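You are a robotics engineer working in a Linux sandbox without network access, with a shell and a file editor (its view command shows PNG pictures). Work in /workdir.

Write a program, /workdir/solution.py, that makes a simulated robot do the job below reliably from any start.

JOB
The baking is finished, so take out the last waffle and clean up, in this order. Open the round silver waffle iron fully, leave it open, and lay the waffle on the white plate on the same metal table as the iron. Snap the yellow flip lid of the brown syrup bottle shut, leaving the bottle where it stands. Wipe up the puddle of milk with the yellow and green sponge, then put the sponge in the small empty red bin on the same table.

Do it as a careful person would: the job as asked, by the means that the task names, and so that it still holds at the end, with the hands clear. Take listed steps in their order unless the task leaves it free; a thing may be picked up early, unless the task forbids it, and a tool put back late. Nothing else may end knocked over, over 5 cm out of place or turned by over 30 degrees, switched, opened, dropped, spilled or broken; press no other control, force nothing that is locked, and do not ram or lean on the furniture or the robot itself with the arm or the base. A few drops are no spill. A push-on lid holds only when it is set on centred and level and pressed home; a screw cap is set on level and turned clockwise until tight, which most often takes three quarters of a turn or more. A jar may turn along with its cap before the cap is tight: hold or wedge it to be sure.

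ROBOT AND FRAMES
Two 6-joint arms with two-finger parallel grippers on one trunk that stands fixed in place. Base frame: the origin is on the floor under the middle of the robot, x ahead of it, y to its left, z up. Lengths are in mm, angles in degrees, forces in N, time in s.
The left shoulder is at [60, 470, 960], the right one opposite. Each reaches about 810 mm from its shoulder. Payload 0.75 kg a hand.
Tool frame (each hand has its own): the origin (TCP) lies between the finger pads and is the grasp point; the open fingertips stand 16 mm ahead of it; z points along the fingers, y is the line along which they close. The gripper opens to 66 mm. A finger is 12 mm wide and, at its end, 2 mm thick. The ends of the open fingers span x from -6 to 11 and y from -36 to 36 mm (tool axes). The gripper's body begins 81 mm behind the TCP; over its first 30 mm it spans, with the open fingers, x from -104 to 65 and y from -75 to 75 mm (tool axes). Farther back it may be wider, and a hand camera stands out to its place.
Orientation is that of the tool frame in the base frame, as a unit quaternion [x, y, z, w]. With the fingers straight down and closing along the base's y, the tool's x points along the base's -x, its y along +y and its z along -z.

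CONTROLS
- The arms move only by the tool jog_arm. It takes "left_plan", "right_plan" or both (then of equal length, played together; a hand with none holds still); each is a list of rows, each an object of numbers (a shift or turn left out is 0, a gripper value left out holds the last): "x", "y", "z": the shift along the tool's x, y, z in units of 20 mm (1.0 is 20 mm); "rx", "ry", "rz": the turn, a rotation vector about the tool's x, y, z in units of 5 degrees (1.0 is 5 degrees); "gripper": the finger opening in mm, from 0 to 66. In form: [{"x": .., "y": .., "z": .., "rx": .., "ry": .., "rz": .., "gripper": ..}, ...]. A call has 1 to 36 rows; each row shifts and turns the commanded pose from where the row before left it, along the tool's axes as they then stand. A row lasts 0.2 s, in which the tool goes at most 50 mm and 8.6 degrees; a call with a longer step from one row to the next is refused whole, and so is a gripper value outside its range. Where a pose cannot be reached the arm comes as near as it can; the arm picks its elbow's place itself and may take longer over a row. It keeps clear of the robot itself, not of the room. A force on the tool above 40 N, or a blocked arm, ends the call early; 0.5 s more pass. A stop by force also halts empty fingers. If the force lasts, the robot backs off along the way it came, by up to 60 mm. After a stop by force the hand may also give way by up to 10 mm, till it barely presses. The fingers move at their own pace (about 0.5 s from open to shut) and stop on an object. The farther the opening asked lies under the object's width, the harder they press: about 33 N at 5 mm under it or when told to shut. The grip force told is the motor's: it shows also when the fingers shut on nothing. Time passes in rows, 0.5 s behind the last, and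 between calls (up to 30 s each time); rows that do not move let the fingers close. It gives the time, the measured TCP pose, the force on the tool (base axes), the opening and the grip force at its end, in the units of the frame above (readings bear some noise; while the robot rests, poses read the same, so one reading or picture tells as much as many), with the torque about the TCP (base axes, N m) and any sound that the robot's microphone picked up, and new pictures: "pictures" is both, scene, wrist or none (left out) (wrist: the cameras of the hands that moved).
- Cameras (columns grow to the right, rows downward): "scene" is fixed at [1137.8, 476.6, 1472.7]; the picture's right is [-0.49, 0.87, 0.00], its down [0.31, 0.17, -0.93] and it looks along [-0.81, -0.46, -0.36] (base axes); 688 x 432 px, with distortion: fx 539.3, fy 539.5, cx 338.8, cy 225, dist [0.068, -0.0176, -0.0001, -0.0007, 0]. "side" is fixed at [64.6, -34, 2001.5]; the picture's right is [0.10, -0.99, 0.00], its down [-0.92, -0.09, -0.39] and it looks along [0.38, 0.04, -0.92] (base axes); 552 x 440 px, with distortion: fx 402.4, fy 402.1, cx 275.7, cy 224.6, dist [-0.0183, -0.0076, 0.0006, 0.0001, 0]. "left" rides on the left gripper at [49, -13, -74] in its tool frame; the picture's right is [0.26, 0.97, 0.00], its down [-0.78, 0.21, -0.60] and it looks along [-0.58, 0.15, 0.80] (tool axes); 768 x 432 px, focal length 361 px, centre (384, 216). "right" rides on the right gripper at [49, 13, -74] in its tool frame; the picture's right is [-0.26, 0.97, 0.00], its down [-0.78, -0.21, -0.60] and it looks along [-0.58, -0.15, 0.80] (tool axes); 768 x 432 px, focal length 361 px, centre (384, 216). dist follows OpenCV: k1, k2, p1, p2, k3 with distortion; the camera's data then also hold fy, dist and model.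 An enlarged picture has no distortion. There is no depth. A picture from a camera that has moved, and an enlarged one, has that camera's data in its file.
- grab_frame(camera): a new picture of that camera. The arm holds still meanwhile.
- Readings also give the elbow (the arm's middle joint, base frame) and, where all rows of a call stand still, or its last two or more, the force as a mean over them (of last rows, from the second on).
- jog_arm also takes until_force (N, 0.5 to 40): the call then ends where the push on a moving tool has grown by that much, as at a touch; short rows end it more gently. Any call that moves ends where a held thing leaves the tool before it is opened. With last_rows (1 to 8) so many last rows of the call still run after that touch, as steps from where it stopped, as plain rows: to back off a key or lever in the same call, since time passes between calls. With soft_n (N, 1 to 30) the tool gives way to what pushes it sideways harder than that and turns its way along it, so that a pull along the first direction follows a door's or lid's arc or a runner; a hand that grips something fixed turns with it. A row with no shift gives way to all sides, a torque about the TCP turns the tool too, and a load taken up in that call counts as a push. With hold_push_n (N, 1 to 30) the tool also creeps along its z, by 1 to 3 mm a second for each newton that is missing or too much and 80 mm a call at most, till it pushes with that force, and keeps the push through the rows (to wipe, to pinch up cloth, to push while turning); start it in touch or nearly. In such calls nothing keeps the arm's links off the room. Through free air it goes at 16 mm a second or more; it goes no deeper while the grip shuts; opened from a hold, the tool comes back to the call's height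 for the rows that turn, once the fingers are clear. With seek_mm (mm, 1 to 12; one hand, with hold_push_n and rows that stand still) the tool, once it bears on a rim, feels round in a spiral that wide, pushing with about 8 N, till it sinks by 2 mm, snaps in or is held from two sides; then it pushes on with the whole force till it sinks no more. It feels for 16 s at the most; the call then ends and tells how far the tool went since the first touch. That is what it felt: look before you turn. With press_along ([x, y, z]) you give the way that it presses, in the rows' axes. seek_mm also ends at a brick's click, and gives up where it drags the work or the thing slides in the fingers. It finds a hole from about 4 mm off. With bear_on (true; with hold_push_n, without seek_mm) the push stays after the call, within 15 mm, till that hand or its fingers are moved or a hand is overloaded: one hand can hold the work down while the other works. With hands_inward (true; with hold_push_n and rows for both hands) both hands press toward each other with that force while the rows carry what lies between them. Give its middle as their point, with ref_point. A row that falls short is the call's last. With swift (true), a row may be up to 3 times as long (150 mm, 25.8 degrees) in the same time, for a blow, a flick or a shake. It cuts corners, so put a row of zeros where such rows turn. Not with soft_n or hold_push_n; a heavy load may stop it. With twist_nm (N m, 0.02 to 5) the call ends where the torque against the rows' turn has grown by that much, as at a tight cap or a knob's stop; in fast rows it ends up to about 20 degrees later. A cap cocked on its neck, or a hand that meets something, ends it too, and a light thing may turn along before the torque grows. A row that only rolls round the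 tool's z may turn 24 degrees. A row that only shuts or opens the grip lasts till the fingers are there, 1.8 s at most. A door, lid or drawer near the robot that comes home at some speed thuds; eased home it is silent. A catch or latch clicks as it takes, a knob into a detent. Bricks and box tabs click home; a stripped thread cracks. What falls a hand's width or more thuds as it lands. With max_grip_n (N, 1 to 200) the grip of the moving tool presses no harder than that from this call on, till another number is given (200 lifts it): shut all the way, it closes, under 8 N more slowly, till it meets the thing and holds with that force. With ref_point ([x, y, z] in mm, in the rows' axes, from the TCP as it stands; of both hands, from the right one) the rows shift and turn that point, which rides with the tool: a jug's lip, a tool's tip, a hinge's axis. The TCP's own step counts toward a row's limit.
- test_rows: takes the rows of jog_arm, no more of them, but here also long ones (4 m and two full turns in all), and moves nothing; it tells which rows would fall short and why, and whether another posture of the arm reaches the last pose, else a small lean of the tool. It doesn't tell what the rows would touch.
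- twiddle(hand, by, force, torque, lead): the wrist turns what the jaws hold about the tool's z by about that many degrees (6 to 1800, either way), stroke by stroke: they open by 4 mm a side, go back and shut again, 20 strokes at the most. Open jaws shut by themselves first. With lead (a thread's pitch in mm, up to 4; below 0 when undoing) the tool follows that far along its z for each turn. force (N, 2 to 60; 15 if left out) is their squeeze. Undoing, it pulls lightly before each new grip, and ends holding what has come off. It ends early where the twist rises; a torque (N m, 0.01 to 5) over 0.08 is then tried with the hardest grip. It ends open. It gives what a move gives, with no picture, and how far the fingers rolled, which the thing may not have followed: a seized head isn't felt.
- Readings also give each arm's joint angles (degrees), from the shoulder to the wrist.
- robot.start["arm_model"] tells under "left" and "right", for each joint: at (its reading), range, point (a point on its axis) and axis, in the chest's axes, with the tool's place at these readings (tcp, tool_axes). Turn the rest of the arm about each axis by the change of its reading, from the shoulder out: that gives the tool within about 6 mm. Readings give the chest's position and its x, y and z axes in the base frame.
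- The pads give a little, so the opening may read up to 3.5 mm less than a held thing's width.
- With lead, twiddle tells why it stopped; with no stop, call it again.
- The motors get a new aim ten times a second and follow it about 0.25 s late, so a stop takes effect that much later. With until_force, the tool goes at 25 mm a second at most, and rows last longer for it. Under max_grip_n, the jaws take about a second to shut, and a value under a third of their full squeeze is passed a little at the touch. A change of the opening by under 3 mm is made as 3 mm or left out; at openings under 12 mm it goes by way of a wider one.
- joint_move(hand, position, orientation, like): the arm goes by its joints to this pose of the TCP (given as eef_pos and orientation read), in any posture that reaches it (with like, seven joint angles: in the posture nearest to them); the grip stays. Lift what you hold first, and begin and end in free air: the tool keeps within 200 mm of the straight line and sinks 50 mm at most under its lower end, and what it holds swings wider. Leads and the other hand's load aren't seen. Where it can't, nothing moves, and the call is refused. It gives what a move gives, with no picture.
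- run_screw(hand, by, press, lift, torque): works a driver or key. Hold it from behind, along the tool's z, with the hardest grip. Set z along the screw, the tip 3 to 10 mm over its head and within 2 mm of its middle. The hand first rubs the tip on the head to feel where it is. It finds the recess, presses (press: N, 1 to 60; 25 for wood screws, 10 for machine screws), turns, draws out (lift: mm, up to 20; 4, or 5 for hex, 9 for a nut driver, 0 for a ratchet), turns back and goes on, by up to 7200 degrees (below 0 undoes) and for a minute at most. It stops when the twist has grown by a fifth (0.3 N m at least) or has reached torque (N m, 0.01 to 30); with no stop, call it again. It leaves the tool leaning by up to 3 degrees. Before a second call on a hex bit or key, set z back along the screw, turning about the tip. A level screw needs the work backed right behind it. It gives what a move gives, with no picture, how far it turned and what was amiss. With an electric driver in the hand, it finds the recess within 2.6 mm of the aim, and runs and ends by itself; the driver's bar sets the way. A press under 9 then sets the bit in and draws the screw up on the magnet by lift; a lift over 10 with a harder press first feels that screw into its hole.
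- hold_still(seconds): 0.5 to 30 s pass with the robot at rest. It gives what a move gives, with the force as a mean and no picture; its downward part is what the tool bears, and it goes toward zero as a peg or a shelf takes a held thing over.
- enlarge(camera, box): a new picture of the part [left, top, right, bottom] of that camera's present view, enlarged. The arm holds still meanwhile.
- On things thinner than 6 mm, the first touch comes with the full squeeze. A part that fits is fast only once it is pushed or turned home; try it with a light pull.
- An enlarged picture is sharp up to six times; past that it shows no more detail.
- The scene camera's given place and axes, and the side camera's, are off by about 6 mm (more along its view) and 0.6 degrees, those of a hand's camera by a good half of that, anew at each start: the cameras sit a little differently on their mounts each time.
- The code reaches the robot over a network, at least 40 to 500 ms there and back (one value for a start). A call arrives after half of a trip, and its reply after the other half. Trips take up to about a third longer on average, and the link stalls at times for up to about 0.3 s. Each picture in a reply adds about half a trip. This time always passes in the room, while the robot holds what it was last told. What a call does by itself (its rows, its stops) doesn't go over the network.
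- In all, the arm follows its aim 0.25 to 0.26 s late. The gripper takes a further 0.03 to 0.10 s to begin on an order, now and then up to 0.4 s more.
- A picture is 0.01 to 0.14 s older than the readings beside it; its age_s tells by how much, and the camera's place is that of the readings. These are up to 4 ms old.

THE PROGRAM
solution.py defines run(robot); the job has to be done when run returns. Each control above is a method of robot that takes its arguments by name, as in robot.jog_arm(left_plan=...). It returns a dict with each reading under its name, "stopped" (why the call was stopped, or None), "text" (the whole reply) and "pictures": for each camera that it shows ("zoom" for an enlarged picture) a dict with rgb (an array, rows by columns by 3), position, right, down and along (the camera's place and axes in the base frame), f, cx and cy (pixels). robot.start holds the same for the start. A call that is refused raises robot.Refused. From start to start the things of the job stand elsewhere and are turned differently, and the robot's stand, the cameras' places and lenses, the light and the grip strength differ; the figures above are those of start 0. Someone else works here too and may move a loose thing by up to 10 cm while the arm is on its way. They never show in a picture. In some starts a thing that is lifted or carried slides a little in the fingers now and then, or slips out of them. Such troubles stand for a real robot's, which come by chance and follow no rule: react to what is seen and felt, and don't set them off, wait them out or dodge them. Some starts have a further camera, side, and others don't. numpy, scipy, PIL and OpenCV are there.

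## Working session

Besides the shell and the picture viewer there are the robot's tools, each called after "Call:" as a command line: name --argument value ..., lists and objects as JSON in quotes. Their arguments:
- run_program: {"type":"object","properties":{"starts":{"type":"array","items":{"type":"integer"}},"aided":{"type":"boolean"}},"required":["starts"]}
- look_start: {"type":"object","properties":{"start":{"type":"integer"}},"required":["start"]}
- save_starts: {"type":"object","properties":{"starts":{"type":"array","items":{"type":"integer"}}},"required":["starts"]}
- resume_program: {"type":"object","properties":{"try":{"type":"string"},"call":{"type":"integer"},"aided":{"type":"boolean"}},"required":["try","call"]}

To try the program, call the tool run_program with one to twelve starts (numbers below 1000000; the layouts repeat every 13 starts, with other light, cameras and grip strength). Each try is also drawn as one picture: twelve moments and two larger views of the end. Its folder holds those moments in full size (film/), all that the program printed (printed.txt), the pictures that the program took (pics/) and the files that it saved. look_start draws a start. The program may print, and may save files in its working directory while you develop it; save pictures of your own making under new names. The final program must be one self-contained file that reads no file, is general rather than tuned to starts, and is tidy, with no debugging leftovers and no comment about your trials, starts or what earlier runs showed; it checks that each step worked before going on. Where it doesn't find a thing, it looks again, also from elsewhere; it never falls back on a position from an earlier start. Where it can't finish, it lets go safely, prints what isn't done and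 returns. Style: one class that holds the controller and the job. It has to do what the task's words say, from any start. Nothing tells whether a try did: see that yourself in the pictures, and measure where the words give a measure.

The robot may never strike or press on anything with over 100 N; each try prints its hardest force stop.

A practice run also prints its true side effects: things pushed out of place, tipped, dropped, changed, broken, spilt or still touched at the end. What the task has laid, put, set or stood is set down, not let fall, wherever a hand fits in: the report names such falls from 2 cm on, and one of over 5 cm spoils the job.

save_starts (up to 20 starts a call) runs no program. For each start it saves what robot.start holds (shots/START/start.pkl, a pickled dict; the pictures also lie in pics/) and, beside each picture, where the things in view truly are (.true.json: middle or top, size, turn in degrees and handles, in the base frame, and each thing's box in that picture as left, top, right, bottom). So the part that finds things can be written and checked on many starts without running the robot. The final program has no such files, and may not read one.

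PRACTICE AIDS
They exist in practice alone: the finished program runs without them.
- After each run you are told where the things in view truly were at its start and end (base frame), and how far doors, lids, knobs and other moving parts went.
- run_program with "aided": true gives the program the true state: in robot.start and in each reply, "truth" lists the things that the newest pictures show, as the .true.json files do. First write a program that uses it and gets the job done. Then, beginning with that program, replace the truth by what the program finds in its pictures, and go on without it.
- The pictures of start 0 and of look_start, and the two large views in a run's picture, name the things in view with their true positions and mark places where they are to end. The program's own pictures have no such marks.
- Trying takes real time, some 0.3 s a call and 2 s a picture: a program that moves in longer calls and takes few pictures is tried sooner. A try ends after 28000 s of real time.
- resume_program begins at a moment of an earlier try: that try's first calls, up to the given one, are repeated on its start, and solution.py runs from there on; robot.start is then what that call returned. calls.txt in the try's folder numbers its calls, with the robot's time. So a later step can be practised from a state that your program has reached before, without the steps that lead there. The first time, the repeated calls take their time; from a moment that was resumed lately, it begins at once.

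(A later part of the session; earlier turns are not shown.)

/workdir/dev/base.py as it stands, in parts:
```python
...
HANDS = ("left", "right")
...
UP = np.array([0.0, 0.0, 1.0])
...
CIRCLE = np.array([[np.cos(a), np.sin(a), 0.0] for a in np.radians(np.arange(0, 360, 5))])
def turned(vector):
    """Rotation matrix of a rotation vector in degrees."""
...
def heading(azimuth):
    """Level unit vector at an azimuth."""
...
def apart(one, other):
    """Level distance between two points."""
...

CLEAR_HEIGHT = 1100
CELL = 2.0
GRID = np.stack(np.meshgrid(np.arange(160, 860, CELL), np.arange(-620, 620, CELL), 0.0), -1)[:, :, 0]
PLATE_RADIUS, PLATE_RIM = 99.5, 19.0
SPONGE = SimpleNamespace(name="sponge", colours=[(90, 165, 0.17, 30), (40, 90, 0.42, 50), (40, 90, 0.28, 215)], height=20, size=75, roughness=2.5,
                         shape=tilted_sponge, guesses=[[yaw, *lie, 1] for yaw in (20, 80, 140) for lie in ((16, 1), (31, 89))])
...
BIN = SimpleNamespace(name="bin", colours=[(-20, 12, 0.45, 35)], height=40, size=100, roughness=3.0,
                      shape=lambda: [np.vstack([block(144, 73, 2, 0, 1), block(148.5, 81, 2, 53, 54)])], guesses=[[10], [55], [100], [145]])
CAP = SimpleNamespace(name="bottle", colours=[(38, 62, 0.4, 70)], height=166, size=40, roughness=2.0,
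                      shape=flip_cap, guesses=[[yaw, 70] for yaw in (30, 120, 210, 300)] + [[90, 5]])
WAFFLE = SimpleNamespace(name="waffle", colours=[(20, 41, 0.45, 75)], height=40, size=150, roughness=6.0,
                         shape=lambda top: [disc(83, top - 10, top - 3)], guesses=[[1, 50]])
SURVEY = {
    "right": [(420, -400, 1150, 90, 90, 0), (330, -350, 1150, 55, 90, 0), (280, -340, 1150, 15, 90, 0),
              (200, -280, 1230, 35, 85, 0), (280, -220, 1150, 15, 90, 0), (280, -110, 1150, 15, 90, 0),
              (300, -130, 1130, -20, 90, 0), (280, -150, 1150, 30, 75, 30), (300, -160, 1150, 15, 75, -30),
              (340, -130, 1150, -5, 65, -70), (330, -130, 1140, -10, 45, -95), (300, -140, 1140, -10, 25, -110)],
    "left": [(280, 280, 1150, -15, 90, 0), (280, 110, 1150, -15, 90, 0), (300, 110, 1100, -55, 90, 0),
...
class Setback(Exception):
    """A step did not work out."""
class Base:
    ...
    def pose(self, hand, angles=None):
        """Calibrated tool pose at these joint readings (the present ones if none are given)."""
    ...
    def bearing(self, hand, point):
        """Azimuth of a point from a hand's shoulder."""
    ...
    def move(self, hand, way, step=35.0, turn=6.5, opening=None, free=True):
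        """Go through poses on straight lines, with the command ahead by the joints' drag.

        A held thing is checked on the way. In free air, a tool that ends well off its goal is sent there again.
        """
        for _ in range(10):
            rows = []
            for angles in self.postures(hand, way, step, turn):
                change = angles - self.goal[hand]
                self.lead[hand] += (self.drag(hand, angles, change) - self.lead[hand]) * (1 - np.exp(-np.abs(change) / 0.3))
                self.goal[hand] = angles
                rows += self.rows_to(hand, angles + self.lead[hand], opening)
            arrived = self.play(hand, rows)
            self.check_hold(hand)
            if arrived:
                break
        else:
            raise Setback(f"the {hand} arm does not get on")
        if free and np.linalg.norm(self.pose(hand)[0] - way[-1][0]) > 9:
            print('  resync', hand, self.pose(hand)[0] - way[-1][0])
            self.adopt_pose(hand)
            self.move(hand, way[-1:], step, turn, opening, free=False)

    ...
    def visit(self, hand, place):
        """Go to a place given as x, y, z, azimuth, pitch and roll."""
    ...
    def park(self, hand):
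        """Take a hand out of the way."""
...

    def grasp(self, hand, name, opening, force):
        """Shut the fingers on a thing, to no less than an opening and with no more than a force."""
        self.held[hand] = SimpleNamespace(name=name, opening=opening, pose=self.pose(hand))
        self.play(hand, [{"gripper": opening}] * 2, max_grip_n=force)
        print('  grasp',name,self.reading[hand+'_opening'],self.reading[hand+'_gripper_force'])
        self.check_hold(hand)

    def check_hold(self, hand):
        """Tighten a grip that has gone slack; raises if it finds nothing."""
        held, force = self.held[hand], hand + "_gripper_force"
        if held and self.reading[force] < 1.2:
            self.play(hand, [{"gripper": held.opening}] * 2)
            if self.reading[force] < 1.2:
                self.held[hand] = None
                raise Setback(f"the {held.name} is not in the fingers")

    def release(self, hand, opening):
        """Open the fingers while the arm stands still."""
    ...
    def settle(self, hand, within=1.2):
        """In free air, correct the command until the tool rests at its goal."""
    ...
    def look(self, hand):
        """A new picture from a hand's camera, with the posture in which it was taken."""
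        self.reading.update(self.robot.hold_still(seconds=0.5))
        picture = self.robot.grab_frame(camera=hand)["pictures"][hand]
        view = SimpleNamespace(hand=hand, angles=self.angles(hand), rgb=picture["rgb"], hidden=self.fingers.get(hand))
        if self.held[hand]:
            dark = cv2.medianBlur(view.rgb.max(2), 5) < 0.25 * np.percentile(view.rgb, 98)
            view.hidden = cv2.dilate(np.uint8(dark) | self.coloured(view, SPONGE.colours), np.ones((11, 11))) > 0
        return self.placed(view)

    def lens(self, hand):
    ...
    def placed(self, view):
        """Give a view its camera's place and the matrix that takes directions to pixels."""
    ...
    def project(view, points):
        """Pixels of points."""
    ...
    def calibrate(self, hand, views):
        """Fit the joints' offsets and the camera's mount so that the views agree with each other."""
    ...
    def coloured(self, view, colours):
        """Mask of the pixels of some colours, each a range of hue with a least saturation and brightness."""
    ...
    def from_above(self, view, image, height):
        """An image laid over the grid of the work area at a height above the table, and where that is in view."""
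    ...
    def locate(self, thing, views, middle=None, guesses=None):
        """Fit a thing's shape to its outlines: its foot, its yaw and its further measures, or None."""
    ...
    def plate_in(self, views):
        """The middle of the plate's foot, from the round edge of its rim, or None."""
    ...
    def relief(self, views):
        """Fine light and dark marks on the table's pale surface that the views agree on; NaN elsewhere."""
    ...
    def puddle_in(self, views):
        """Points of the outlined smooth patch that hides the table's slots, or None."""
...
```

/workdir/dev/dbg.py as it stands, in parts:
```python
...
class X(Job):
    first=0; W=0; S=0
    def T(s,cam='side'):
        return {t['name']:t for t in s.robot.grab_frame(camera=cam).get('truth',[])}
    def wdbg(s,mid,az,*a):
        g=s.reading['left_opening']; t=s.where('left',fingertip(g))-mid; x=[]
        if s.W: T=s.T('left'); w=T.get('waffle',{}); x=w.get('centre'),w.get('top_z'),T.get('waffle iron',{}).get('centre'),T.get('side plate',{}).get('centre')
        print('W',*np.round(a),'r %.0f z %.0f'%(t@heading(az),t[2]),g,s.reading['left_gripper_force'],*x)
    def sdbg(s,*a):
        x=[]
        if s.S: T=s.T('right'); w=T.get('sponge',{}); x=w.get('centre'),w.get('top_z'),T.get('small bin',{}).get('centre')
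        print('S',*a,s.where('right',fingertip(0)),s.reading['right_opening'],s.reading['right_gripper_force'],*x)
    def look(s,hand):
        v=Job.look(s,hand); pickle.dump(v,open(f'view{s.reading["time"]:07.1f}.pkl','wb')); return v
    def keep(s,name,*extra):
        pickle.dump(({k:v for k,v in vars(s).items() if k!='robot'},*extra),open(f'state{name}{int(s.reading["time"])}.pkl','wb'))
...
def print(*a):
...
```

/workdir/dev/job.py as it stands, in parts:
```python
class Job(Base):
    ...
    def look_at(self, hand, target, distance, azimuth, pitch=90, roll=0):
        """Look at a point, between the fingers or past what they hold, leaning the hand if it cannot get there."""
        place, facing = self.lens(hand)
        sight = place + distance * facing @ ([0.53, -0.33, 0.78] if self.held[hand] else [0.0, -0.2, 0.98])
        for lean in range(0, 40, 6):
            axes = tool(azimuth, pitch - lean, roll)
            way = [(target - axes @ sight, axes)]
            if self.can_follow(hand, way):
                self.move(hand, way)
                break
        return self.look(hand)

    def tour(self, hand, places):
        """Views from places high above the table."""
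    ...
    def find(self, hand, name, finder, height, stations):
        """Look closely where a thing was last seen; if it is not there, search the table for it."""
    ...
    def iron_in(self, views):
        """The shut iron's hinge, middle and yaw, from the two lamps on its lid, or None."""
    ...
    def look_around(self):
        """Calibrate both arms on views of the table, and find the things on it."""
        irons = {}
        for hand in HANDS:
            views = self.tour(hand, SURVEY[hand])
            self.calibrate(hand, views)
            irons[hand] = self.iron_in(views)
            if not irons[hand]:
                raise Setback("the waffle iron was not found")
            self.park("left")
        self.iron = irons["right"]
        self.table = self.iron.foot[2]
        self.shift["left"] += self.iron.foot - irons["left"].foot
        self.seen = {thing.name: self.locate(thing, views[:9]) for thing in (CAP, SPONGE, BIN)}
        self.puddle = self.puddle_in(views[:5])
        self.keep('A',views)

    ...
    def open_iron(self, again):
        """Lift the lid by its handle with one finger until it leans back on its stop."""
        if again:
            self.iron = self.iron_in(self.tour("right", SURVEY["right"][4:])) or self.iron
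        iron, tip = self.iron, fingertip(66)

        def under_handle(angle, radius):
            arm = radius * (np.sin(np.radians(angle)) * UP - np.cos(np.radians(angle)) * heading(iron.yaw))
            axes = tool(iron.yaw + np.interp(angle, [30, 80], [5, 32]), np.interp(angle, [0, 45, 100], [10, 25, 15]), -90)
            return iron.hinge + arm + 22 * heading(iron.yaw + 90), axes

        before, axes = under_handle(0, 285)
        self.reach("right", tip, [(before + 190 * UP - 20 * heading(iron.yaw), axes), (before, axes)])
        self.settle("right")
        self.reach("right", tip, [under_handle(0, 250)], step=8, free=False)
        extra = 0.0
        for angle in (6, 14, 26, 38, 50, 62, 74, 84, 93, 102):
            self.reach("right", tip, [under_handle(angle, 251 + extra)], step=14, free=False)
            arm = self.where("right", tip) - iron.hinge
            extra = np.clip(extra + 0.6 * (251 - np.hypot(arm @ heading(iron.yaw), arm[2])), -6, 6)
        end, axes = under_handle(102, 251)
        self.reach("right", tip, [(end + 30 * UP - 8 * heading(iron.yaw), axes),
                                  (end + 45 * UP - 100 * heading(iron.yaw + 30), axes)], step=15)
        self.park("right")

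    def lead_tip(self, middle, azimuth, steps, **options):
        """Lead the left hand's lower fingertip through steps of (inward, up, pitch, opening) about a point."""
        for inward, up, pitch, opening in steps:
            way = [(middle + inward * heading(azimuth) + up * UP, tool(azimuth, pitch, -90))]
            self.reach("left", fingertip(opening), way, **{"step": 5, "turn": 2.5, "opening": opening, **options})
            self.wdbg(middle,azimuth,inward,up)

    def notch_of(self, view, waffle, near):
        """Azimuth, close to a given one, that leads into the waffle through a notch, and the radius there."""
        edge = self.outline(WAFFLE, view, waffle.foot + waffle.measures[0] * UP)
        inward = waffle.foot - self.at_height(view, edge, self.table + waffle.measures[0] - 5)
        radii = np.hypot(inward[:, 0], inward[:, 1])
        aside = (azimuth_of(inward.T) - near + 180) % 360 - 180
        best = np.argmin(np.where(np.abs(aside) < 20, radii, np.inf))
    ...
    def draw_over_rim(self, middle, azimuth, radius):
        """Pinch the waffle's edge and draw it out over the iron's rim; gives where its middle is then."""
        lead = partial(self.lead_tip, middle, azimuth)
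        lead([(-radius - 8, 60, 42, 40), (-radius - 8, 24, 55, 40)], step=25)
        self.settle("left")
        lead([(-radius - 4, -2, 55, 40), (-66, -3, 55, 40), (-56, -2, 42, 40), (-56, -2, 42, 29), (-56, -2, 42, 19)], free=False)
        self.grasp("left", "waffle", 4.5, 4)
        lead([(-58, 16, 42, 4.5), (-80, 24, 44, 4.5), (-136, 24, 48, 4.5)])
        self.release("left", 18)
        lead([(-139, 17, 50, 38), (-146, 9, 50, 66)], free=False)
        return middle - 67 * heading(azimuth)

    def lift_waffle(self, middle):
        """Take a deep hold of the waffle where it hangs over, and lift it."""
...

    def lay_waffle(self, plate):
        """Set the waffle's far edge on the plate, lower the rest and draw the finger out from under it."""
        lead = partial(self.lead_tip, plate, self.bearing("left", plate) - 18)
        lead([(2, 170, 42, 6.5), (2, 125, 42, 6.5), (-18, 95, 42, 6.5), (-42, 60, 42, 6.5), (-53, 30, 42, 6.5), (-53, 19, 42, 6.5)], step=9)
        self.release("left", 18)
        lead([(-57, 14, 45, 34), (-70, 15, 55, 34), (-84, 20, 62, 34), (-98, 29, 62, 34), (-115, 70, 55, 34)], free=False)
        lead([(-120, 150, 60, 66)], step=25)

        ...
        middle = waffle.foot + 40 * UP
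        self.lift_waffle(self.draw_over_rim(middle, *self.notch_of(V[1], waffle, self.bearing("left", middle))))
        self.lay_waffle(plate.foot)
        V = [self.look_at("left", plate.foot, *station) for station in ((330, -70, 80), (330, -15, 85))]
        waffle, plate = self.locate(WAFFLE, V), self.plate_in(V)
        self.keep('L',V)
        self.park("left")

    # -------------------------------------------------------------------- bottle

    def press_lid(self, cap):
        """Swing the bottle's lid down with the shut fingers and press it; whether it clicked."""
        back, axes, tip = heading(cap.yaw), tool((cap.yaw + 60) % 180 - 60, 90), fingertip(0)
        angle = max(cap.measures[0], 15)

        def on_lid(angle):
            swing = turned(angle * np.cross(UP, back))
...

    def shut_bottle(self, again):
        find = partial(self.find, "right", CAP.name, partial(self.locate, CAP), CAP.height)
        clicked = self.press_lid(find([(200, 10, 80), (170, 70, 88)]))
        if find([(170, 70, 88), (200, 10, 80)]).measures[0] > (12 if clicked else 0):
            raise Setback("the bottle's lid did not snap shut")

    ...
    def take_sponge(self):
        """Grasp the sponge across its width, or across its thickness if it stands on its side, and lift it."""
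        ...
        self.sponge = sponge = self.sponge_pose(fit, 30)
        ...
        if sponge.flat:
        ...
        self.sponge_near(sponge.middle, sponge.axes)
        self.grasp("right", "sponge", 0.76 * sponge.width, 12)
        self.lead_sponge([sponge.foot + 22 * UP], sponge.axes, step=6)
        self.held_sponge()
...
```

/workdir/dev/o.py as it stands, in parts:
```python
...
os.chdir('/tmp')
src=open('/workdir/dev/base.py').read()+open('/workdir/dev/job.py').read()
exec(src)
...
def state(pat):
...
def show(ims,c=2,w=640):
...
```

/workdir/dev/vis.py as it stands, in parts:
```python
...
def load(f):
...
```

View /workdir/view/a.png

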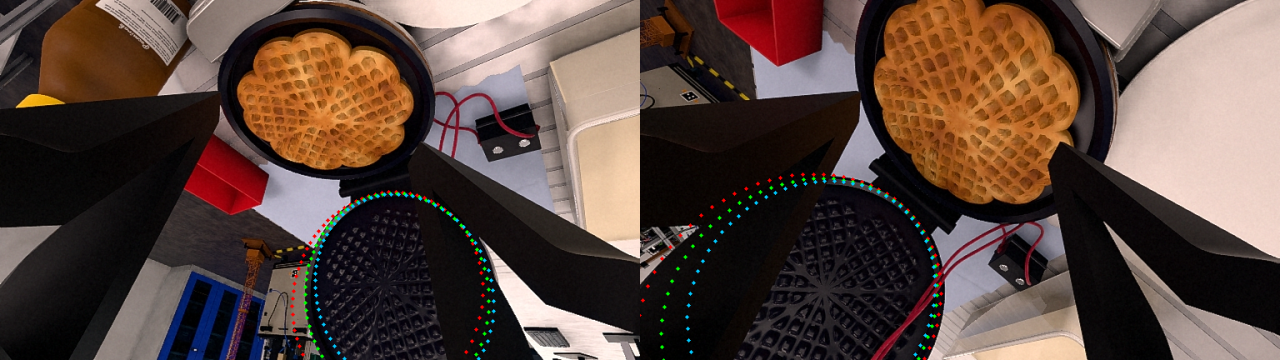

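```bash
cd /workdir; cp dev/job.py dev/job_v2.py; cp dev/base.py dev/base_v2.py; cat > /tmp/p.py <<'E'
import re
j=open('/workdir/dev/job.py').read(); b=open('/workdir/dev/base.py').read()
def sub(s,old,new):
    assert s.count(old)==1,(s.count(old),old); return s.replace(old,new)
j=sub(j,'''([0.53, -0.33, 0.78] if self.held[hand] else [0.0, -0.2, 0.98])''','''(PAST_LOAD[hand] if self.held[hand] else BETWEEN_FINGERS)''')
b=sub(b,'''CLEAR_HEIGHT = 1100
''','''CLEAR_HEIGHT = 1100
BETWEEN_FINGERS = [0.0, -0.2, 0.98]
PAST_LOAD = {"left": [0.53, -0.2, 0.82], "right": [0.53, -0.33, 0.78]}
''')
b=sub(b,'''            dark = cv2.medianBlur(view.rgb.max(2), 5) < 0.25 * np.percentile(view.rgb, 98)
            view.hidden = cv2.dilate(np.uint8(dark) | self.coloured(view, SPONGE.colours), np.ones((11, 11))) > 0
        return self.placed(view)
''','''            view.hidden = cv2.dilate(self.dark(view) | self.coloured(view, self.held[hand].thing.colours), np.ones((11, 11))) > 0
        return self.placed(view)

    @staticmethod
    def dark(view, share=0.25):
        """Mask of the pixels that have less than a share of the picture's brightest light."""
        return np.uint8(cv2.medianBlur(view.rgb.max(2), 5) < share * np.percentile(view.rgb, 98))
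''')
b=sub(b,'''def grasp(self, hand, name, opening, force):''','''def grasp(self, hand, thing, opening, force):''')
b=sub(b,'''SimpleNamespace(name=name, opening=opening, pose=self.pose(hand))''','''SimpleNamespace(thing=thing, opening=opening, pose=self.pose(hand))''')
b=sub(b,"print('  grasp',name,","print('  grasp',thing.name,")
b=sub(b,'{held.name}','{held.thing.name}')
b=sub(b,'''        for _ in range(10):
            rows = []
''','''        if self.held[hand]:
            step, turn = min(step, 16), min(turn, 5)
        for _ in range(10):
            rows = []
''')
j=j.replace('self.grasp("left", "waffle"','self.grasp("left", WAFFLE').replace('self.grasp("right", "sponge"','self.grasp("right", SPONGE')
j=sub(j,'''                                  (end + 45 * UP - 100 * heading(iron.yaw + 30), axes)], step=15)
        self.park("right")
''','''                                  (end + 45 * UP - 100 * heading(iron.yaw + 30), axes)], step=15)
        self.park("right")
        if not self.lid_is_open():
            self.park("left")
            raise Setback("the waffle iron's lid is not open")

    def lid_is_open(self):
        """Whether the lid's dark inside shows where it stands when it leans on its stop."""
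        self.visit("left", SURVEY["left"][1])
        view = self.look_at("left", self.iron.foot + 90 * UP, 300, -60, 75, -10)
        ring = self.iron.hinge + (85 * CIRCLE - [116, 0, 0]) @ (turned([0, 0, self.iron.yaw]) @ turned([0, 104, 0])).T
        pixels = np.float32(self.project(view, ring))[None]
        share = cv2.remap(self.dark(view, 0.45), pixels, None, cv2.INTER_NEAREST, borderValue=1).mean()
        print('   lid',share)
        return share > 0.85
''')
a=j.index('    def lay_waffle'); z=j.index('    # -------------------------------------------------------------------- bottle')
j=j[:a]+'''    def pinch_waffle(self, waffle):
        """Lift a waffle that does not lie in the iron by its near edge."""
        azimuth = self.bearing("left", waffle.foot) - 16
        top = (waffle.top - waffle.foot) @ turned([0, 0, azimuth])
        strip = top[np.abs(top[:, 1]) < 7]
        near = strip[:, 0].min()
        underside = max(np.median(strip[strip[:, 0] < near + 16, 2]) - 12, self.PH)
        print('edge',near,underside)
        lead = partial(self.lead_tip, waffle.foot + near * heading(azimuth) + underside * UP, azimuth)
        lead([(-10, 90, 45, 40), (-8, 26, 45, 40)], step=25)
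        self.settle("left")
        lead([(-5, 0, 45, 40), (8, 0, 45, 40), (8, 0, 45, 29), (8, 0, 45, 19)], free=False)
        self.grasp("left", WAFFLE, 0, 5)
        lead([(11, 20, 42, 0)])
        lead([(20, 70, 42, 0), (43, 150, 42, 0)], step=10)

    def lay_waffle(self, plate, shallow):
        """Set the waffle's far edge on the plate, lower the rest and draw the finger out from under it.

        For a hold that is shallower than a deep one by so much, the fingers keep that much farther out and higher.
        """
        lead, grip = partial(self.lead_tip, plate, self.bearing("left", plate) - 18), self.held["left"].opening
        arc = [(2, 170, 2), (2, 125, 2), (-18, 95, 1.4), (-42, 60, 0.6), (-53, 30, 0), (-53, 19, 0.2)]
        lead([(inward - shallow, up + share * shallow, 42, grip) for inward, up, share in arc], step=9)
        self.release("left", 18)
        lead([(-57 - shallow, 14, 45, 34), (-70, 15, 55, 34), (-84, 20, 62, 34), (-98, 29, 62, 34), (-115, 70, 55, 34)], free=False)
        lead([(-120, 150, 60, 66)], step=25)

    def find_waffle(self):
        """The waffle as it lies now."""
        return self.find("left", WAFFLE.name, self.waffle_in, 30, [(330, -20, 85), (320, -65, 75, -10)])

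    def is_served(self, waffle):
        """Whether the waffle lies flat in the middle of the plate."""
        self.seen[PLATE] = plate = self.plate_in(waffle.views) or self.seen[PLATE]
        print('   served',plate and (waffle.foot-plate.foot),np.percentile(waffle.top[:, 2]-self.table, [10,50,90]))
        return bool(plate) and apart(waffle.foot, plate.foot) < 30 and np.percentile(waffle.top[:, 2], 90) < self.table + 40

    def serve_waffle(self, again):
        """Take the waffle from where it lies, look for the plate past it, and lay it there."""
        waffle = self.find_waffle()
        if again and self.is_served(waffle):
            return
        low, high = np.percentile(waffle.top[:, 2], [10, 90]) - self.table
        print('   heights',low,high)
        self.keep('W',waffle.views)
        in_iron = low > 44 and high < 60
        if in_iron:
            close = self.look_at("left", waffle.foot + 56 * UP, 230, -55, 60, -70)
            fit = self.locate(WAFFLE, [waffle.views[-1], close], waffle.foot + 54 * UP)
            if not fit:
                raise Setback("the waffle's outline is not clear")
            middle = fit.foot + 40 * UP
            self.lift_waffle(self.draw_over_rim(middle, *self.notch_of(close, fit, self.bearing("left", middle))))
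        else:
            self.pinch_waffle(waffle)
        plate = self.find("left", PLATE, self.plate_in, PLATE_RIM, [(340, -62, 62, -90)])
        self.lay_waffle(plate.foot, 0 if in_iron else 10)
        self.seen[WAFFLE.name] = plate
        waffle = self.find_waffle(); self.keep('L',waffle.views)
        if not self.is_served(waffle):
            raise Setback("the waffle does not lie on the plate")
        self.park("left")

'''+j[z:]
j=sub(j,'''        irons = {}
        for hand in HANDS:
            views = self.tour(hand, SURVEY[hand])
            self.calibrate(hand, views)
            irons[hand] = self.iron_in(views)
''','''        views, irons = {}, {}
        for hand in HANDS:
            views[hand] = self.tour(hand, SURVEY[hand])
            self.calibrate(hand, views[hand])
            irons[hand] = self.iron_in(views[hand])
''')
j=sub(j,'''        self.seen = {thing.name: self.locate(thing, views[:9]) for thing in (CAP, SPONGE, BIN)}
        self.puddle = self.puddle_in(views[:5])
''','''        self.seen = {thing.name: self.locate(thing, views["right"][:9]) for thing in (CAP, SPONGE, BIN)}
        self.seen[PLATE] = self.plate_in([self.placed(view) for view in views["left"][:5]])
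        self.seen[WAFFLE.name] = self.iron
        self.puddle = self.puddle_in(views["right"][:5])
''')
b=sub(b,'PLATE_RADIUS, PLATE_RIM = 99.5, 19.0','PLATE, PLATE_RADIUS, PLATE_RIM = "plate", 99.5, 19.0')
j=sub(j,'''    def shut_bottle(self, again):
''','''    def shut_bottle(self, again):
        """Snap the bottle's lid shut."""
''')
open('/workdir/dev/job.py','w').write(j); open('/workdir/dev/base.py','w').write(b)
E
python3 /tmp/p.py; sed -i 's/first=0; W=0; S=0/first=0; W=0; S=0; PH=2/' dev/dbg.py; dev/mk; grep -n "again and self.is_served" -A2 dev/job.py
```

```text
186:        if again and self.is_served(waffle):
187-            return
188-        low, high = np.percentile(waffle.top[:, 2], [10, 90]) - self.table
```

```bash
cd /workdir; cat > /tmp/p.py <<'E'
j=open('/workdir/dev/job.py').read()
a=j.index('    def serve_waffle'); z=j.index('    # -------------------------------------------------------------------- bottle')
j=j[:a]+'''    def take_waffle(self, waffle):
        """Lift the waffle from where it lies; gives by how much the hold is shallower than a deep one."""
        low, high = np.percentile(waffle.top[:, 2], [10, 90]) - self.table
        print('   heights',low,high)
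        self.keep('W',waffle.views)
        if low < 44 or high > 60:
            self.pinch_waffle(waffle)
            return 10
        close = self.look_at("left", waffle.foot + 56 * UP, 230, -55, 60, -70)
        fit = self.locate(WAFFLE, [waffle.views[-1], close], waffle.foot + 54 * UP)
        if not fit:
            raise Setback("the waffle's outline is not clear")
        middle = fit.foot + 40 * UP
        self.lift_waffle(self.draw_over_rim(middle, *self.notch_of(close, fit, self.bearing("left", middle))))
        return 0

    def serve_waffle(self, again):
        """Take the waffle, look for the plate past it, and lay it there."""
        waffle = self.find_waffle()
        if not (again and self.is_served(waffle)):
            shallow = self.take_waffle(waffle)
            self.seen[WAFFLE.name] = plate = self.find("left", PLATE, self.plate_in, PLATE_RIM, [(340, -62, 62, -90)])
            self.lay_waffle(plate.foot, shallow)
            waffle = self.find_waffle(); self.keep('L',waffle.views)
            if not self.is_served(waffle):
                raise Setback("the waffle does not lie on the plate")
        self.park("left")

'''+j[z:]
open('/workdir/dev/job.py','w').write(j)
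E
python3 /tmp/p.py; dev/mk
```

```text
(no output)
```

Call:
run_program --starts '[109,110,111,114]'

```text
start 109: the program crashed; ended at 684 s after 416 calls; force stops 0; side effects: sponge is still touched; picture: runs/045_start109/film.png
truly, at the start (base frame, mm): waffle iron lid middle [480.0, -100.0, 925.0], turned to -0.0 degrees (shut 0.0, open 100.0); side plate middle [395.0, 70.0, 860.0], turned -90.0 degrees; maple flavour bottle flip lid middle [340.0, -164.0, 1037.0], turned to 70.0 degrees (shut 0.0, open 150.0); sponge middle [370.0, -360.0, 866.0]; red bin top [511.0, -323.0, 854.0], turned -177.0 degrees; maple flavour bottle middle [340.0, -180.0, 933.0], turned 0.0 degrees; small bin middle [511.0, -323.0, 878.0], turned -177.0 degrees
truly, at the end (base frame, mm): waffle iron lid middle [648.0, -99.0, 1027.0], turned to 100.0 degrees (shut 0.0, open 100.0); waffle middle [392.0, 65.0, 866.0]; side plate middle [395.0, 71.0, 860.0], turned -90.0 degrees; maple flavour bottle flip lid middle [340.0, -180.0, 1021.0], turned to -0.0 degrees (shut 0.0, open 150.0); sponge middle [285.0, -450.0, 1061.0]; red bin top [511.0, -323.0, 854.0], turned -177.0 degrees; maple flavour bottle middle [340.0, -180.0, 933.0], turned 0.0 degrees; small bin middle [511.0, -323.0, 878.0], turned -177.0 degrees
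truly, parts that move: waffle iron lid turns from 0 (shut) to 100 (open) degrees: -0 at the start, -0 to 100 on the way, 100 at the end; maple flavour bottle flip lid turns from 0 (shut) to 150 (open) degrees: 70 at the start, -0 to 70 on the way, -0 at the end; browning dial turns from 0 (shut) to 240 (open) degrees: 0 at the start, 0 to 0 on the way, 0 at the end
Setback in laying the waffle on the plate: the waffle is not in the fingers
Setback in laying the waffle on the plate: the plate was not found
Setback in laying the waffle on the plate: the plate was not found
Traceback (most recent call last):
  File "solution.py", line 1126, in run
    X(robot).work()
    ~~~~~~~~~~~~~^^
  File "solution.py", line 1083, in work
    steps[0][1](setbacks > 0)
    ~~~~~~~~~~~^^^^^^^^^^^^^^
  File "solution.py", line 1008, in wipe_up
    self.keep('D',views,self.puddle,None)
    ~~~~~~~~~^^^^^^^^^^^^^^^^^^^^^^^^^^^^
  File "solution.py", line 1113, in keep
    pickle.dump(({k:v for k,v in vars(s).items() if k!='robot'},*extra),open(f'state{name}{int(s.reading["time"])}.pkl','wb'))
    ~~~~~~~~~~~^^^^^^^^^^^^^^^^^^^^^^^^^^^^^^^^^^^^^^^^^^^^^^^^^^^^^^^^^^^^^^^^^^^^^^^^^^^^^^^^^^^^^^^^^^^^^^^^^^^^^^^^^^^^^^^
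_pickle.PicklingError: Can't pickle <function tilted_sponge at 0x7f39f6813100>: import of module '<run_path>' failed

start 110: the program crashed; ended at 317 s after 214 calls; force stops 0; side effects: sponge is still touched; picture: runs/045_start110/film.png
truly, at the start (base frame, mm): waffle iron lid middle [480.0, -100.0, 925.0], turned to -0.0 degrees (shut 0.0, open 100.0); side plate middle [439.0, 143.0, 860.0], turned 86.0 degrees; maple flavour bottle flip lid middle [340.0, -164.0, 1037.0], turned to 70.0 degrees (shut 0.0, open 150.0); sponge middle [370.0, -360.0, 866.0]; red bin top [505.0, -310.0, 854.0], turned -90.0 degrees; maple flavour bottle middle [340.0, -180.0, 933.0], turned 0.0 degrees; small bin middle [505.0, -310.0, 878.0], turned -90.0 degrees
truly, at the end (base frame, mm): waffle iron lid middle [647.0, -99.0, 1027.0], turned to 100.0 degrees (shut 0.0, open 100.0); waffle middle [437.0, 137.0, 866.0]; side plate middle [442.0, 135.0, 860.0], turned 88.0 degrees; maple flavour bottle flip lid middle [340.0, -180.0, 1021.0], turned to -0.0 degrees (shut 0.0, open 150.0); sponge middle [285.0, -454.0, 1058.0]; red bin top [524.0, -307.0, 854.0], turned -88.0 degrees; maple flavour bottle middle [340.0, -180.0, 933.0], turned 0.0 degrees; small bin middle [524.0, -307.0, 878.0], turned -88.0 degrees
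truly, parts that move: waffle iron lid turns from 0 (shut) to 100 (open) degrees: -0 at the start, -0 to 100 on the way, 100 at the end; maple flavour bottle flip lid turns from 0 (shut) to 150 (open) degrees: 70 at the start, -0 to 70 on the way, -0 at the end; browning dial turns from 0 (shut) to 240 (open) degrees: 0 at the start, 0 to 0 on the way, 0 at the end
Traceback (most recent call last):
  File "solution.py", line 1126, in run
    X(robot).work()
    ~~~~~~~~~~~~~^^
  File "solution.py", line 1083, in work
    steps[0][1](setbacks > 0)
    ~~~~~~~~~~~^^^^^^^^^^^^^^
  File "solution.py", line 1008, in wipe_up
    self.keep('D',views,self.puddle,None)
    ~~~~~~~~~^^^^^^^^^^^^^^^^^^^^^^^^^^^^
  File "solution.py", line 1113, in keep
    pickle.dump(({k:v for k,v in vars(s).items() if k!='robot'},*extra),open(f'state{name}{int(s.reading["time"])}.pkl','wb'))
    ~~~~~~~~~~~^^^^^^^^^^^^^^^^^^^^^^^^^^^^^^^^^^^^^^^^^^^^^^^^^^^^^^^^^^^^^^^^^^^^^^^^^^^^^^^^^^^^^^^^^^^^^^^^^^^^^^^^^^^^^^^
_pickle.PicklingError: Can't pickle <function tilted_sponge at 0x7f70b821f100>: import of module '<run_path>' failed

start 111: the program ran to its end; ended at 1024 s after 529 calls; force stops 0; side effects: sponge was laid on the spill, not wiped over it; picture: runs/045_start111/film.png
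truly, at the start (base frame, mm): waffle iron lid middle [480.0, -100.0, 925.0], turned to -0.0 degrees (shut 0.0, open 100.0); side plate middle [395.0, 70.0, 860.0], turned -90.0 degrees; maple flavour bottle flip lid middle [340.0, -164.0, 1037.0], turned to 70.0 degrees (shut 0.0, open 150.0); sponge middle [354.0, -355.0, 866.0]; red bin top [505.0, -310.0, 854.0], turned -90.0 degrees; maple flavour bottle middle [340.0, -180.0, 933.0], turned 0.0 degrees; small bin middle [505.0, -310.0, 878.0], turned -90.0 degrees
truly, at the end (base frame, mm): waffle iron lid middle [647.0, -100.0, 1028.0], turned to 100.0 degrees (shut 0.0, open 100.0); waffle middle [443.0, -43.0, 907.0]; side plate middle [395.0, 70.0, 860.0], turned -90.0 degrees; maple flavour bottle flip lid middle [340.0, -164.0, 1037.0], turned to 70.0 degrees (shut 0.0, open 150.0); sponge middle [354.0, -355.0, 866.0]; red bin top [505.0, -310.0, 854.0], turned -90.0 degrees; maple flavour bottle middle [340.0, -180.0, 933.0], turned 0.0 degrees; small bin middle [505.0, -310.0, 878.0], turned -90.0 degrees
truly, parts that move: waffle iron lid turns from 0 (shut) to 100 (open) degrees: -0 at the start, -0 to 100 on the way, 100 at the end; maple flavour bottle flip lid turns from 0 (shut) to 150 (open) degrees: 70 at the start, 70 to 70 on the way, 70 at the end; browning dial turns from 0 (shut) to 240 (open) degrees: 0 at the start, 0 to 0 on the way, 0 at the end
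Setback in laying the waffle on the plate: the plate was not found
Setback in laying the waffle on the plate: the plate was not found
Setback in laying the waffle on the plate: the plate was not found
Setback in laying the waffle on the plate: the plate was not found
Setback in laying the waffle on the plate: the plate was not found
Not done: laying the waffle on the plate, shutting the bottle, wiping up the milk, putting the sponge in the bin

start 114: the program crashed; ended at 385 s after 217 calls; force stops 0; side effects: sponge is still touched; picture: runs/045_start114/film.png
truly, at the start (base frame, mm): waffle iron lid middle [480.0, -150.0, 925.0], turned to -0.0 degrees (shut 0.0, open 100.0); side plate middle [374.0, 98.0, 860.0], turned 3.0 degrees; maple flavour bottle flip lid middle [340.0, -214.0, 1037.0], turned to 70.0 degrees (shut 0.0, open 150.0); sponge middle [360.0, -397.0, 866.0]; red bin top [505.0, -360.0, 854.0], turned -90.0 degrees; maple flavour bottle middle [340.0, -230.0, 933.0], turned 0.0 degrees; small bin middle [505.0, -360.0, 878.0], turned -90.0 degrees; browning dial middle [490.0, -150.0, 954.0], turned to 0.0 degrees (shut 0.0, open 240.0); skewer fork middle [632.0, 624.0, 871.0], turned -91.0 degrees
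truly, at the end (base frame, mm): waffle iron lid middle [647.0, -150.0, 1027.0], turned to 100.0 degrees (shut 0.0, open 100.0); waffle middle [372.0, 94.0, 866.0]; side plate middle [378.0, 89.0, 860.0], turned 3.0 degrees; maple flavour bottle flip lid middle [340.0, -230.0, 1021.0], turned to -0.0 degrees (shut 0.0, open 150.0); sponge middle [307.0, -504.0, 1050.0]; red bin top [527.0, -359.0, 854.0], turned -87.0 degrees; maple flavour bottle middle [340.0, -230.0, 933.0], turned 0.0 degrees; small bin middle [527.0, -359.0, 878.0], turned -87.0 degrees; waffle iron middle [485.0, -150.0, 876.0], turned -90.0 degrees
truly, parts that move: waffle iron lid turns from 0 (shut) to 100 (open) degrees: -0 at the start, -0 to 100 on the way, 100 at the end; maple flavour bottle flip lid turns from 0 (shut) to 150 (open) degrees: 70 at the start, -0 to 70 on the way, -0 at the end; browning dial turns from 0 (shut) to 240 (open) degrees: 0 at the start, 0 to 0 on the way, 0 at the end
Traceback (most recent call last):
  File "solution.py", line 1126, in run
    X(robot).work()
    ~~~~~~~~~~~~~^^
  File "solution.py", line 1083, in work
    steps[0][1](setbacks > 0)
    ~~~~~~~~~~~^^^^^^^^^^^^^^
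  File "solution.py", line 1008, in wipe_up
    self.keep('D',views,self.puddle,None)
    ~~~~~~~~~^^^^^^^^^^^^^^^^^^^^^^^^^^^^
  File "solution.py", line 1113, in keep
    pickle.dump(({k:v for k,v in vars(s).items() if k!='robot'},*extra),open(f'state{name}{int(s.reading["time"])}.pkl','wb'))
    ~~~~~~~~~~~^^^^^^^^^^^^^^^^^^^^^^^^^^^^^^^^^^^^^^^^^^^^^^^^^^^^^^^^^^^^^^^^^^^^^^^^^^^^^^^^^^^^^^^^^^^^^^^^^^^^^^^^^^^^^^^
_pickle.PicklingError: Can't pickle <function tilted_sponge at 0x7f1c3dc17100>: import of module '<run_path>' failed
```

```bash
cd /workdir; sed -i 's/SimpleNamespace(thing=thing, opening=opening/SimpleNamespace(name=thing.name, colours=thing.colours, opening=opening/; s/held.thing.name/held.name/; s/self.held\[hand\].thing.colours/self.held[hand].colours/' dev/base.py; for r in 109 110 114; do echo == $r; grep -v "^W \|^S " runs/045_start$r/log.txt | cut -c1-150 | head -60; done; echo; grep -v "^W \|^S " runs/045_start111/log.txt | cut -c1-150 | head -30
```

```text
== 109
left [-0.  -0.3 -0.3  3.4 -2.6  1.  -3.3 -0.2  5.   0.3  0.2  0. ] 2375 0.43
right [-0.  -0.3  0.5 -0.1  0.8 -0.1  0.7 -2.1  3.3 -0.1  0.1  0.2] 2756 0.32
   bottle [ 337.4 -177.6   90.1   68.3] 584 0.89 0.41
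   sponge [ 367.3 -357.5   -0.2   15.7   -2.8    0.1] 750 0.99 0.59
   bin [ 506.6 -320.9   93.5] 917 0.99 0.61
   plate [394.  74.] 0.72 0.21
   patch [ 342. -316.] [ 412. -242.] 3928 0.95 True
   lid 0.9861111111111112
   waffletop 21656 [488.2 -96.1 906.2]
   heights 52.0 54.0
   waffle [489.1 -96.8   2.2  55.6] 376 0.95 1.06
  grasp waffle 8.6 3.6
STOP stopped in row 3 (left hand): the held thing left the tool; the comman 5.0 0.3  168.2
Setback in laying the waffle on the plate: the waffle is not in the fingers
   waffletop 21344 [ 495.4 -103.9  906. ]
   plate [396.  76.] 0.3 0.15
   served [  99.4 -179.9    0. ] [52. 54. 54.]
   heights 52.0 54.0
   waffle [ 495.  -104.2    1.4   55.5] 377 0.92 1.22
  grasp waffle 13.0 1.8
STOP stopped in row 3 (left hand): the held thing left the tool; the comman 5.6 6.0  212.9
  grasp waffle 10.4 3.8
STOP stopped in row 5 (left hand): the held thing left the tool; the comman 7.2 3.6  236.1
   plate [396.  72.] 0.29 0.17
   plate [398.  72.] 0.27 0.1
   plate [394.  72.] 0.3 0.17
   plate [398.  74.] 0.27 0.1
   plate [394.  74.] 0.32 0.16
   plate [398.  72.] 0.27 0.11
Setback in laying the waffle on the plate: the plate was not found
   waffletop 20076 [454.6 -60.3 912.6]
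   waffletop 20864 [452.4 -59.2 913.8]
   plate [396.  74.] 0.28 0.19
   served [  56.4 -133.2    0. ] [54. 62. 68.]
   heights 54.0 68.0
edge -82.99035234234762 58.0
  grasp waffle 8.8 3.4
   plate [394.  74.] 0.34 0.16
   plate [398.  72.] 0.27 0.11
   plate [394.  72.] 0.34 0.16
   plate [398.  72.] 0.26 0.11
   plate [394.  74.] 0.33 0.17
   plate [398.  72.] 0.27 0.11
Setback in laying the waffle on the plate: the plate was not found
   waffletop 20764 [446.8 -59.6 914. ]
   plate [396.  74.] 0.28 0.19
   served [  50.8 -133.6    0. ] [54. 62. 68.]
   heights 54.0 68.0
edge -78.83702147207711 56.0
  grasp waffle 5.8 6.9
  resync left [ 0.3  0.4 -9.5]
   plate [394.  74.] 0.38 0.17
   waffletop 20672 [392.2  69.5 872.7]
   plate [394.  74.] 0.82 0.17
   served [-1.8 -4.5  0. ] [18. 20. 22.]
   bottle [ 337.8 -177.3   90.5   68.8] 220 1.0 0.25
   bottle [ 337.8 -177.2   92.7   -4. ] 164 1.0 0.22
   bin [ 506.6 -320.7   93.5] 176 1.0 0.56
   sponge [ 367.5 -357.4  180.2   15.1   -2.5    1.4] 247 0.96 0.45
   sponge [ 365.9 -357.    -0.    16.4    0.1    1.2] 188 1.0 0.11
== 110
left [-0.  -0.   0.7 -0.2  0.9 -0.  -0.7 -0.5  0.5  0.1 -0.2 -0.2] 1863 0.45
right [-0.  -0.3  0.7  1.9  0.8  0.1  3.2  3.3 -1.5 -0.  -0.3  0. ] 2441 0.34
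   bottle [ 335.9 -178.2   88.8   68.7] 550 0.91 0.59
   sponge [ 368.1 -357.7  180.7   17.1    1.6   -0.2] 691 0.97 0.67
   bin [ 501.2 -306.2    0.7] 871 0.95 0.73
   plate [432. 144.] 0.81 0.21
   patch [ 342. -316.] [ 416. -242.] 4208 0.95 True
   lid 1.0
   waffletop 21780 [485.  -96.2 905.8]
   heights 50.0 52.0
   waffle [486.  -97.9   3.3  52.7] 371 0.95 1.19
  grasp waffle 11.7 2.6
STOP stopped in row 5 (left hand): the held thing left the tool; the comman 5.3 4.8  159.4
  grasp waffle 8.6 6.9
   plate [430. 144.] 0.49 0.19
   waffletop 20832 [429.7 140.9 875.4]
   plate [436. 138.] 0.9 0.22
   served [-6.3  2.9  0. ] [18. 20. 24.]
   bottle [ 336.7 -178.4   90.8   68.3] 219 1.0 0.47
   bottle [ 336.7 -178.2   96.9   -7.4] 165 1.0 0.4
   bin [ 502.4 -306.3    0.4] 176 0.97 0.66
   sponge [ 368.4 -357.5    1.    15.3    1.5   -0.4] 244 1.0 0.58
   sponge [ 367.9 -357.5    0.4   15.    -0.5    1.3] 185 1.0 0.15
   off [-0.5 -0.  -0.3] [-1.9  1.6 -0.6]
   sponge [ 369.3 -350.5   -3.2   14.5   -0.4    1.2] 213 1.0 0.19
   off [ 1.5 -1.  -0.5] [ 0.1 -0.  -3.6]
   sponge [ 370.2 -349.7   -3.4   13.9   -0.6    1. ] 259 1.0 0.2
   off [ 0.9  0.9 -0.6] [-0.2 -0.3 -0.1]
  grasp sponge 47.7 5.1
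STOP stopped in row 4 (right hand): the held thing left the tool; the comma 47.5 4.6  276.6
   sponge [ 376.1 -354.3   -4.    25.6    0.1   -5.8] 277 0.87 0.69
   off [ 6.6 -3.1 -7.8] [ 0.8 -7.  -0.6]
STOP stopped in row 5 (right hand): the held thing left the tool; the comma 47.5 4.3  301.2
   milk 1761 0.97 [77, 25, 12, 5, 0]
== 114
left [ 0.  -0.6 -0.1 -0.6  1.2 -5.5 -1.1  0.3 -0.9 -0.2 -0.   0. ] 2433 0.39
right [ 0.   0.3 -0.2  0.6  0.7 -1.2  4.6  3.7 -8.3  0.   0.1  0.1] 2751 0.33
   bottle [ 339.4 -228.4   90.9   69.5] 442 0.97 0.33
   sponge [ 359.  -395.3   76.4   17.1   -0.2    2.3] 668 0.99 0.92
   bin [ 504.  -358.3    0.1] 809 0.93 0.73
   plate [372. 100.] 0.76 0.18
   patch [ 376. -352.] [ 422. -302.] 1916 0.89 True
   lid 0.9861111111111112
   waffletop 20604 [ 488.7 -143.3  903.8]
   heights 52.0 54.0
   waffle [ 489.7 -146.3    3.3   55.3] 362 0.96 0.98
  grasp waffle 8.8 4.3
STOP stopped in row 3 (left hand): the held thing left the tool; the comman 6.4 3.7  196.5
  grasp waffle 10.0 4.2
STOP stopped in row 5 (left hand): the held thing left the tool; the comman 7.6 0.0  222.2
   plate [372. 100.] 0.47 0.2
   waffletop 20760 [369.   98.  871.1]
   plate [376.  92.] 0.82 0.23
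   served [-7.  6.  0.] [20. 20. 22.]
   bottle [ 339.8 -228.2   90.1   69.6] 223 1.0 0.23
   bottle [ 339.6 -227.7   92.8   -2.3] 165 1.0 0.19
   bin [ 505.  -358.6    0.3] 173 1.0 0.26
   sponge [ 360.5 -396.6   77.3   16.9   -2.9   -0.4] 262 0.98 0.62
   sponge [ 359.4 -398.3   77.1   18.6   -0.1    1.4] 183 1.0 0.12
   off [-1.8  0.6  1.8] [ 2.8  1.8 -0.1]
   sponge [ 363.7 -398.    79.6   18.1   -0.     0.9] 206 1.0 0.18
   off [ 1.2  3.9 -0.5] [ 0.  -0.5  2.5]
   sponge [ 363.1 -397.8   78.4   16.4    0.7    1.9] 260 0.98 0.42
   off [ 0.2  0.6 -1.7] [ 0.7  1.1 -1.2]
  grasp sponge 48.4 5.2
   sponge [ 364.4 -394.8   79.2   31.9    4.6   -0.4] 268 0.88 0.83
   off [ 5.6 -1.4 -5. ] [ 4.5 -1.4 -0.4]
   milk 977 1.0 [88, 40, 18, 5, 1]

left [ 0.   0.7 -0.3  2.9 -1.6 -0.2 -1.8 -2.4 -3.6 -0.3 -0.4 -0.3] 2353 0.43
right [-0.   0.3 -0.2  4.4  1.  -0.5  5.1 -1.9  0.   0.2  0.2  0.2] 2784 0.41
   bottle [ 341.4 -178.8   91.4   69.1] 558 0.93 0.36
   sponge [ 358.6 -352.8  -28.7   17.3    0.3   -1.6] 679 0.99 0.58
   bin [ 507.8 -304.8  181.4] 839 0.99 0.46
   plate [396.  76.] 0.73 0.21
   patch [ 346. -318.] [ 420. -242.] 4232 0.91 True
   lid 0.9861111111111112
   waffletop 19868 [486.5 -91.  902.8]
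   heights 50.0 54.0
   waffle [490.  -95.6   2.9  51.3] 362 0.95 1.16
  grasp waffle 11.2 2.9
  grasp waffle 8.3 6.3
   plate [410.  96.] 0.23 0.18
   plate [396.  76.] 0.21 0.07
   plate [408.  94.] 0.23 0.16
   plate [396.  76.] 0.22 0.08
   plate [410.  96.] 0.23 0.18
   plate [398.  74.] 0.21 0.08
Setback in laying the waffle on the plate: the plate was not found
   waffletop 19344 [446.2 -44.7 910.6]
   waffletop 20340 [444.8 -44.7 911.2]
   plate [394.  76.] 0.31 0.15
   served [  50.8 -120.7    0. ] [52. 64. 68.]
   heights 52.0 68.0
edge -80.48269252124261 56.0
  grasp waffle 6.1 6.6
   plate [410.  96.] 0.21 0.16
   plate [396.  74.] 0.23 0.07
   plate [408.  96.] 0.21 0.12
```

```bash
cd /workdir; cat > /tmp/a.py <<'E'
exec(open('/workdir/dev/o.py').read())
ims=[]
for r in (109,110,111,114):
    s,_=state(f'045_start{r}/stateW*')
    for f in sorted(glob.glob(f'/workdir/runs/045_start{r}/view*.pkl')):
        v=pickle.load(open(f,'rb'))
        if v.hand=='left' and v.hidden is not None and (v.hidden!=s.fingers['left']).any():
            print(f); im=v.rgb.copy(); im[v.hidden]=im[v.hidden]//2+np.uint8([0,0,60])
            for p in s.project(v,s.seen['plate'].foot+19*UP+99.5*CIRCLE[::2]): cv2.circle(im,tuple(map(int,p)),1,(0,255,0),-1)
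            ims.append(im); break
show(ims,2,640)
E
python3 /tmp/a.py
```

```text
/workdir/runs/045_start109/view00242.8.pkl
/workdir/runs/045_start110/view00183.8.pkl
/workdir/runs/045_start111/view00225.4.pkl
/workdir/runs/045_start114/view00231.1.pkl
```

View /workdir/view/a.png

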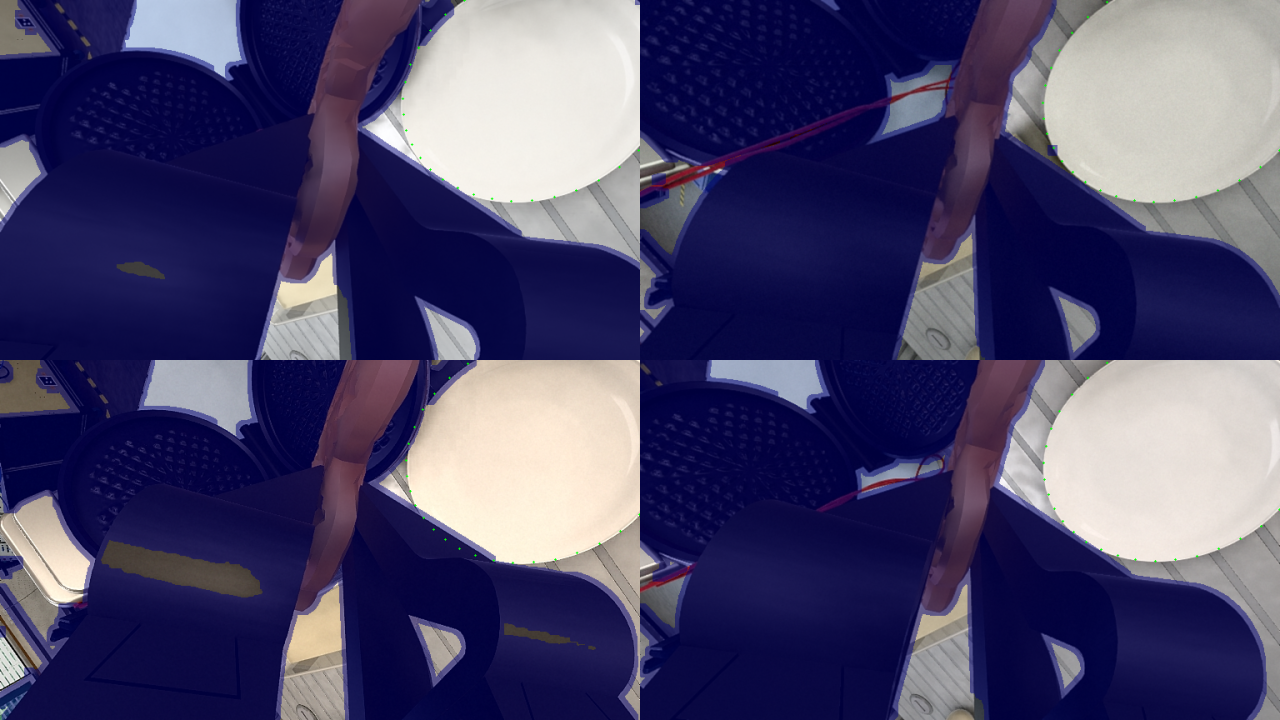

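```bash
cd /workdir; cat > /tmp/a.py <<'E'
exec(open('/workdir/dev/o.py').read())
s,V=state('045_start114/stateA*')
V=V['right'][:5]
def crop(a): 
    a=a[int((620-430)/2):int((620-230)/2),int((280-160)/2):int((480-160)/2)]
    return cv2.resize(a,(300,300),interpolation=cv2.INTER_CUBIC)
ims=[np.uint8(np.clip(crop(s.from_above(v,v.rgb,0.5)[0]),0,255)) for v in V]
r=s.relief(V); g=lambda r:cv2.cvtColor(np.uint8(np.clip(crop(np.nan_to_num(r,nan=-1)*1200+160),0,255)),cv2.COLOR_GRAY2RGB)
ims.append(g(r))
fs=sorted(glob.glob('/workdir/runs/045_start114/view*.pkl'))[-3:]
W=[pickle.load(open(f,'rb')) for f in fs]
ims+= [np.uint8(np.clip(crop(s.from_above(W[1],W[1].rgb,0.5)[0]),0,255)),g(s.relief(W))]
show(ims,4,300)
E
python3 /tmp/a.py
```

```text
(no output)
```

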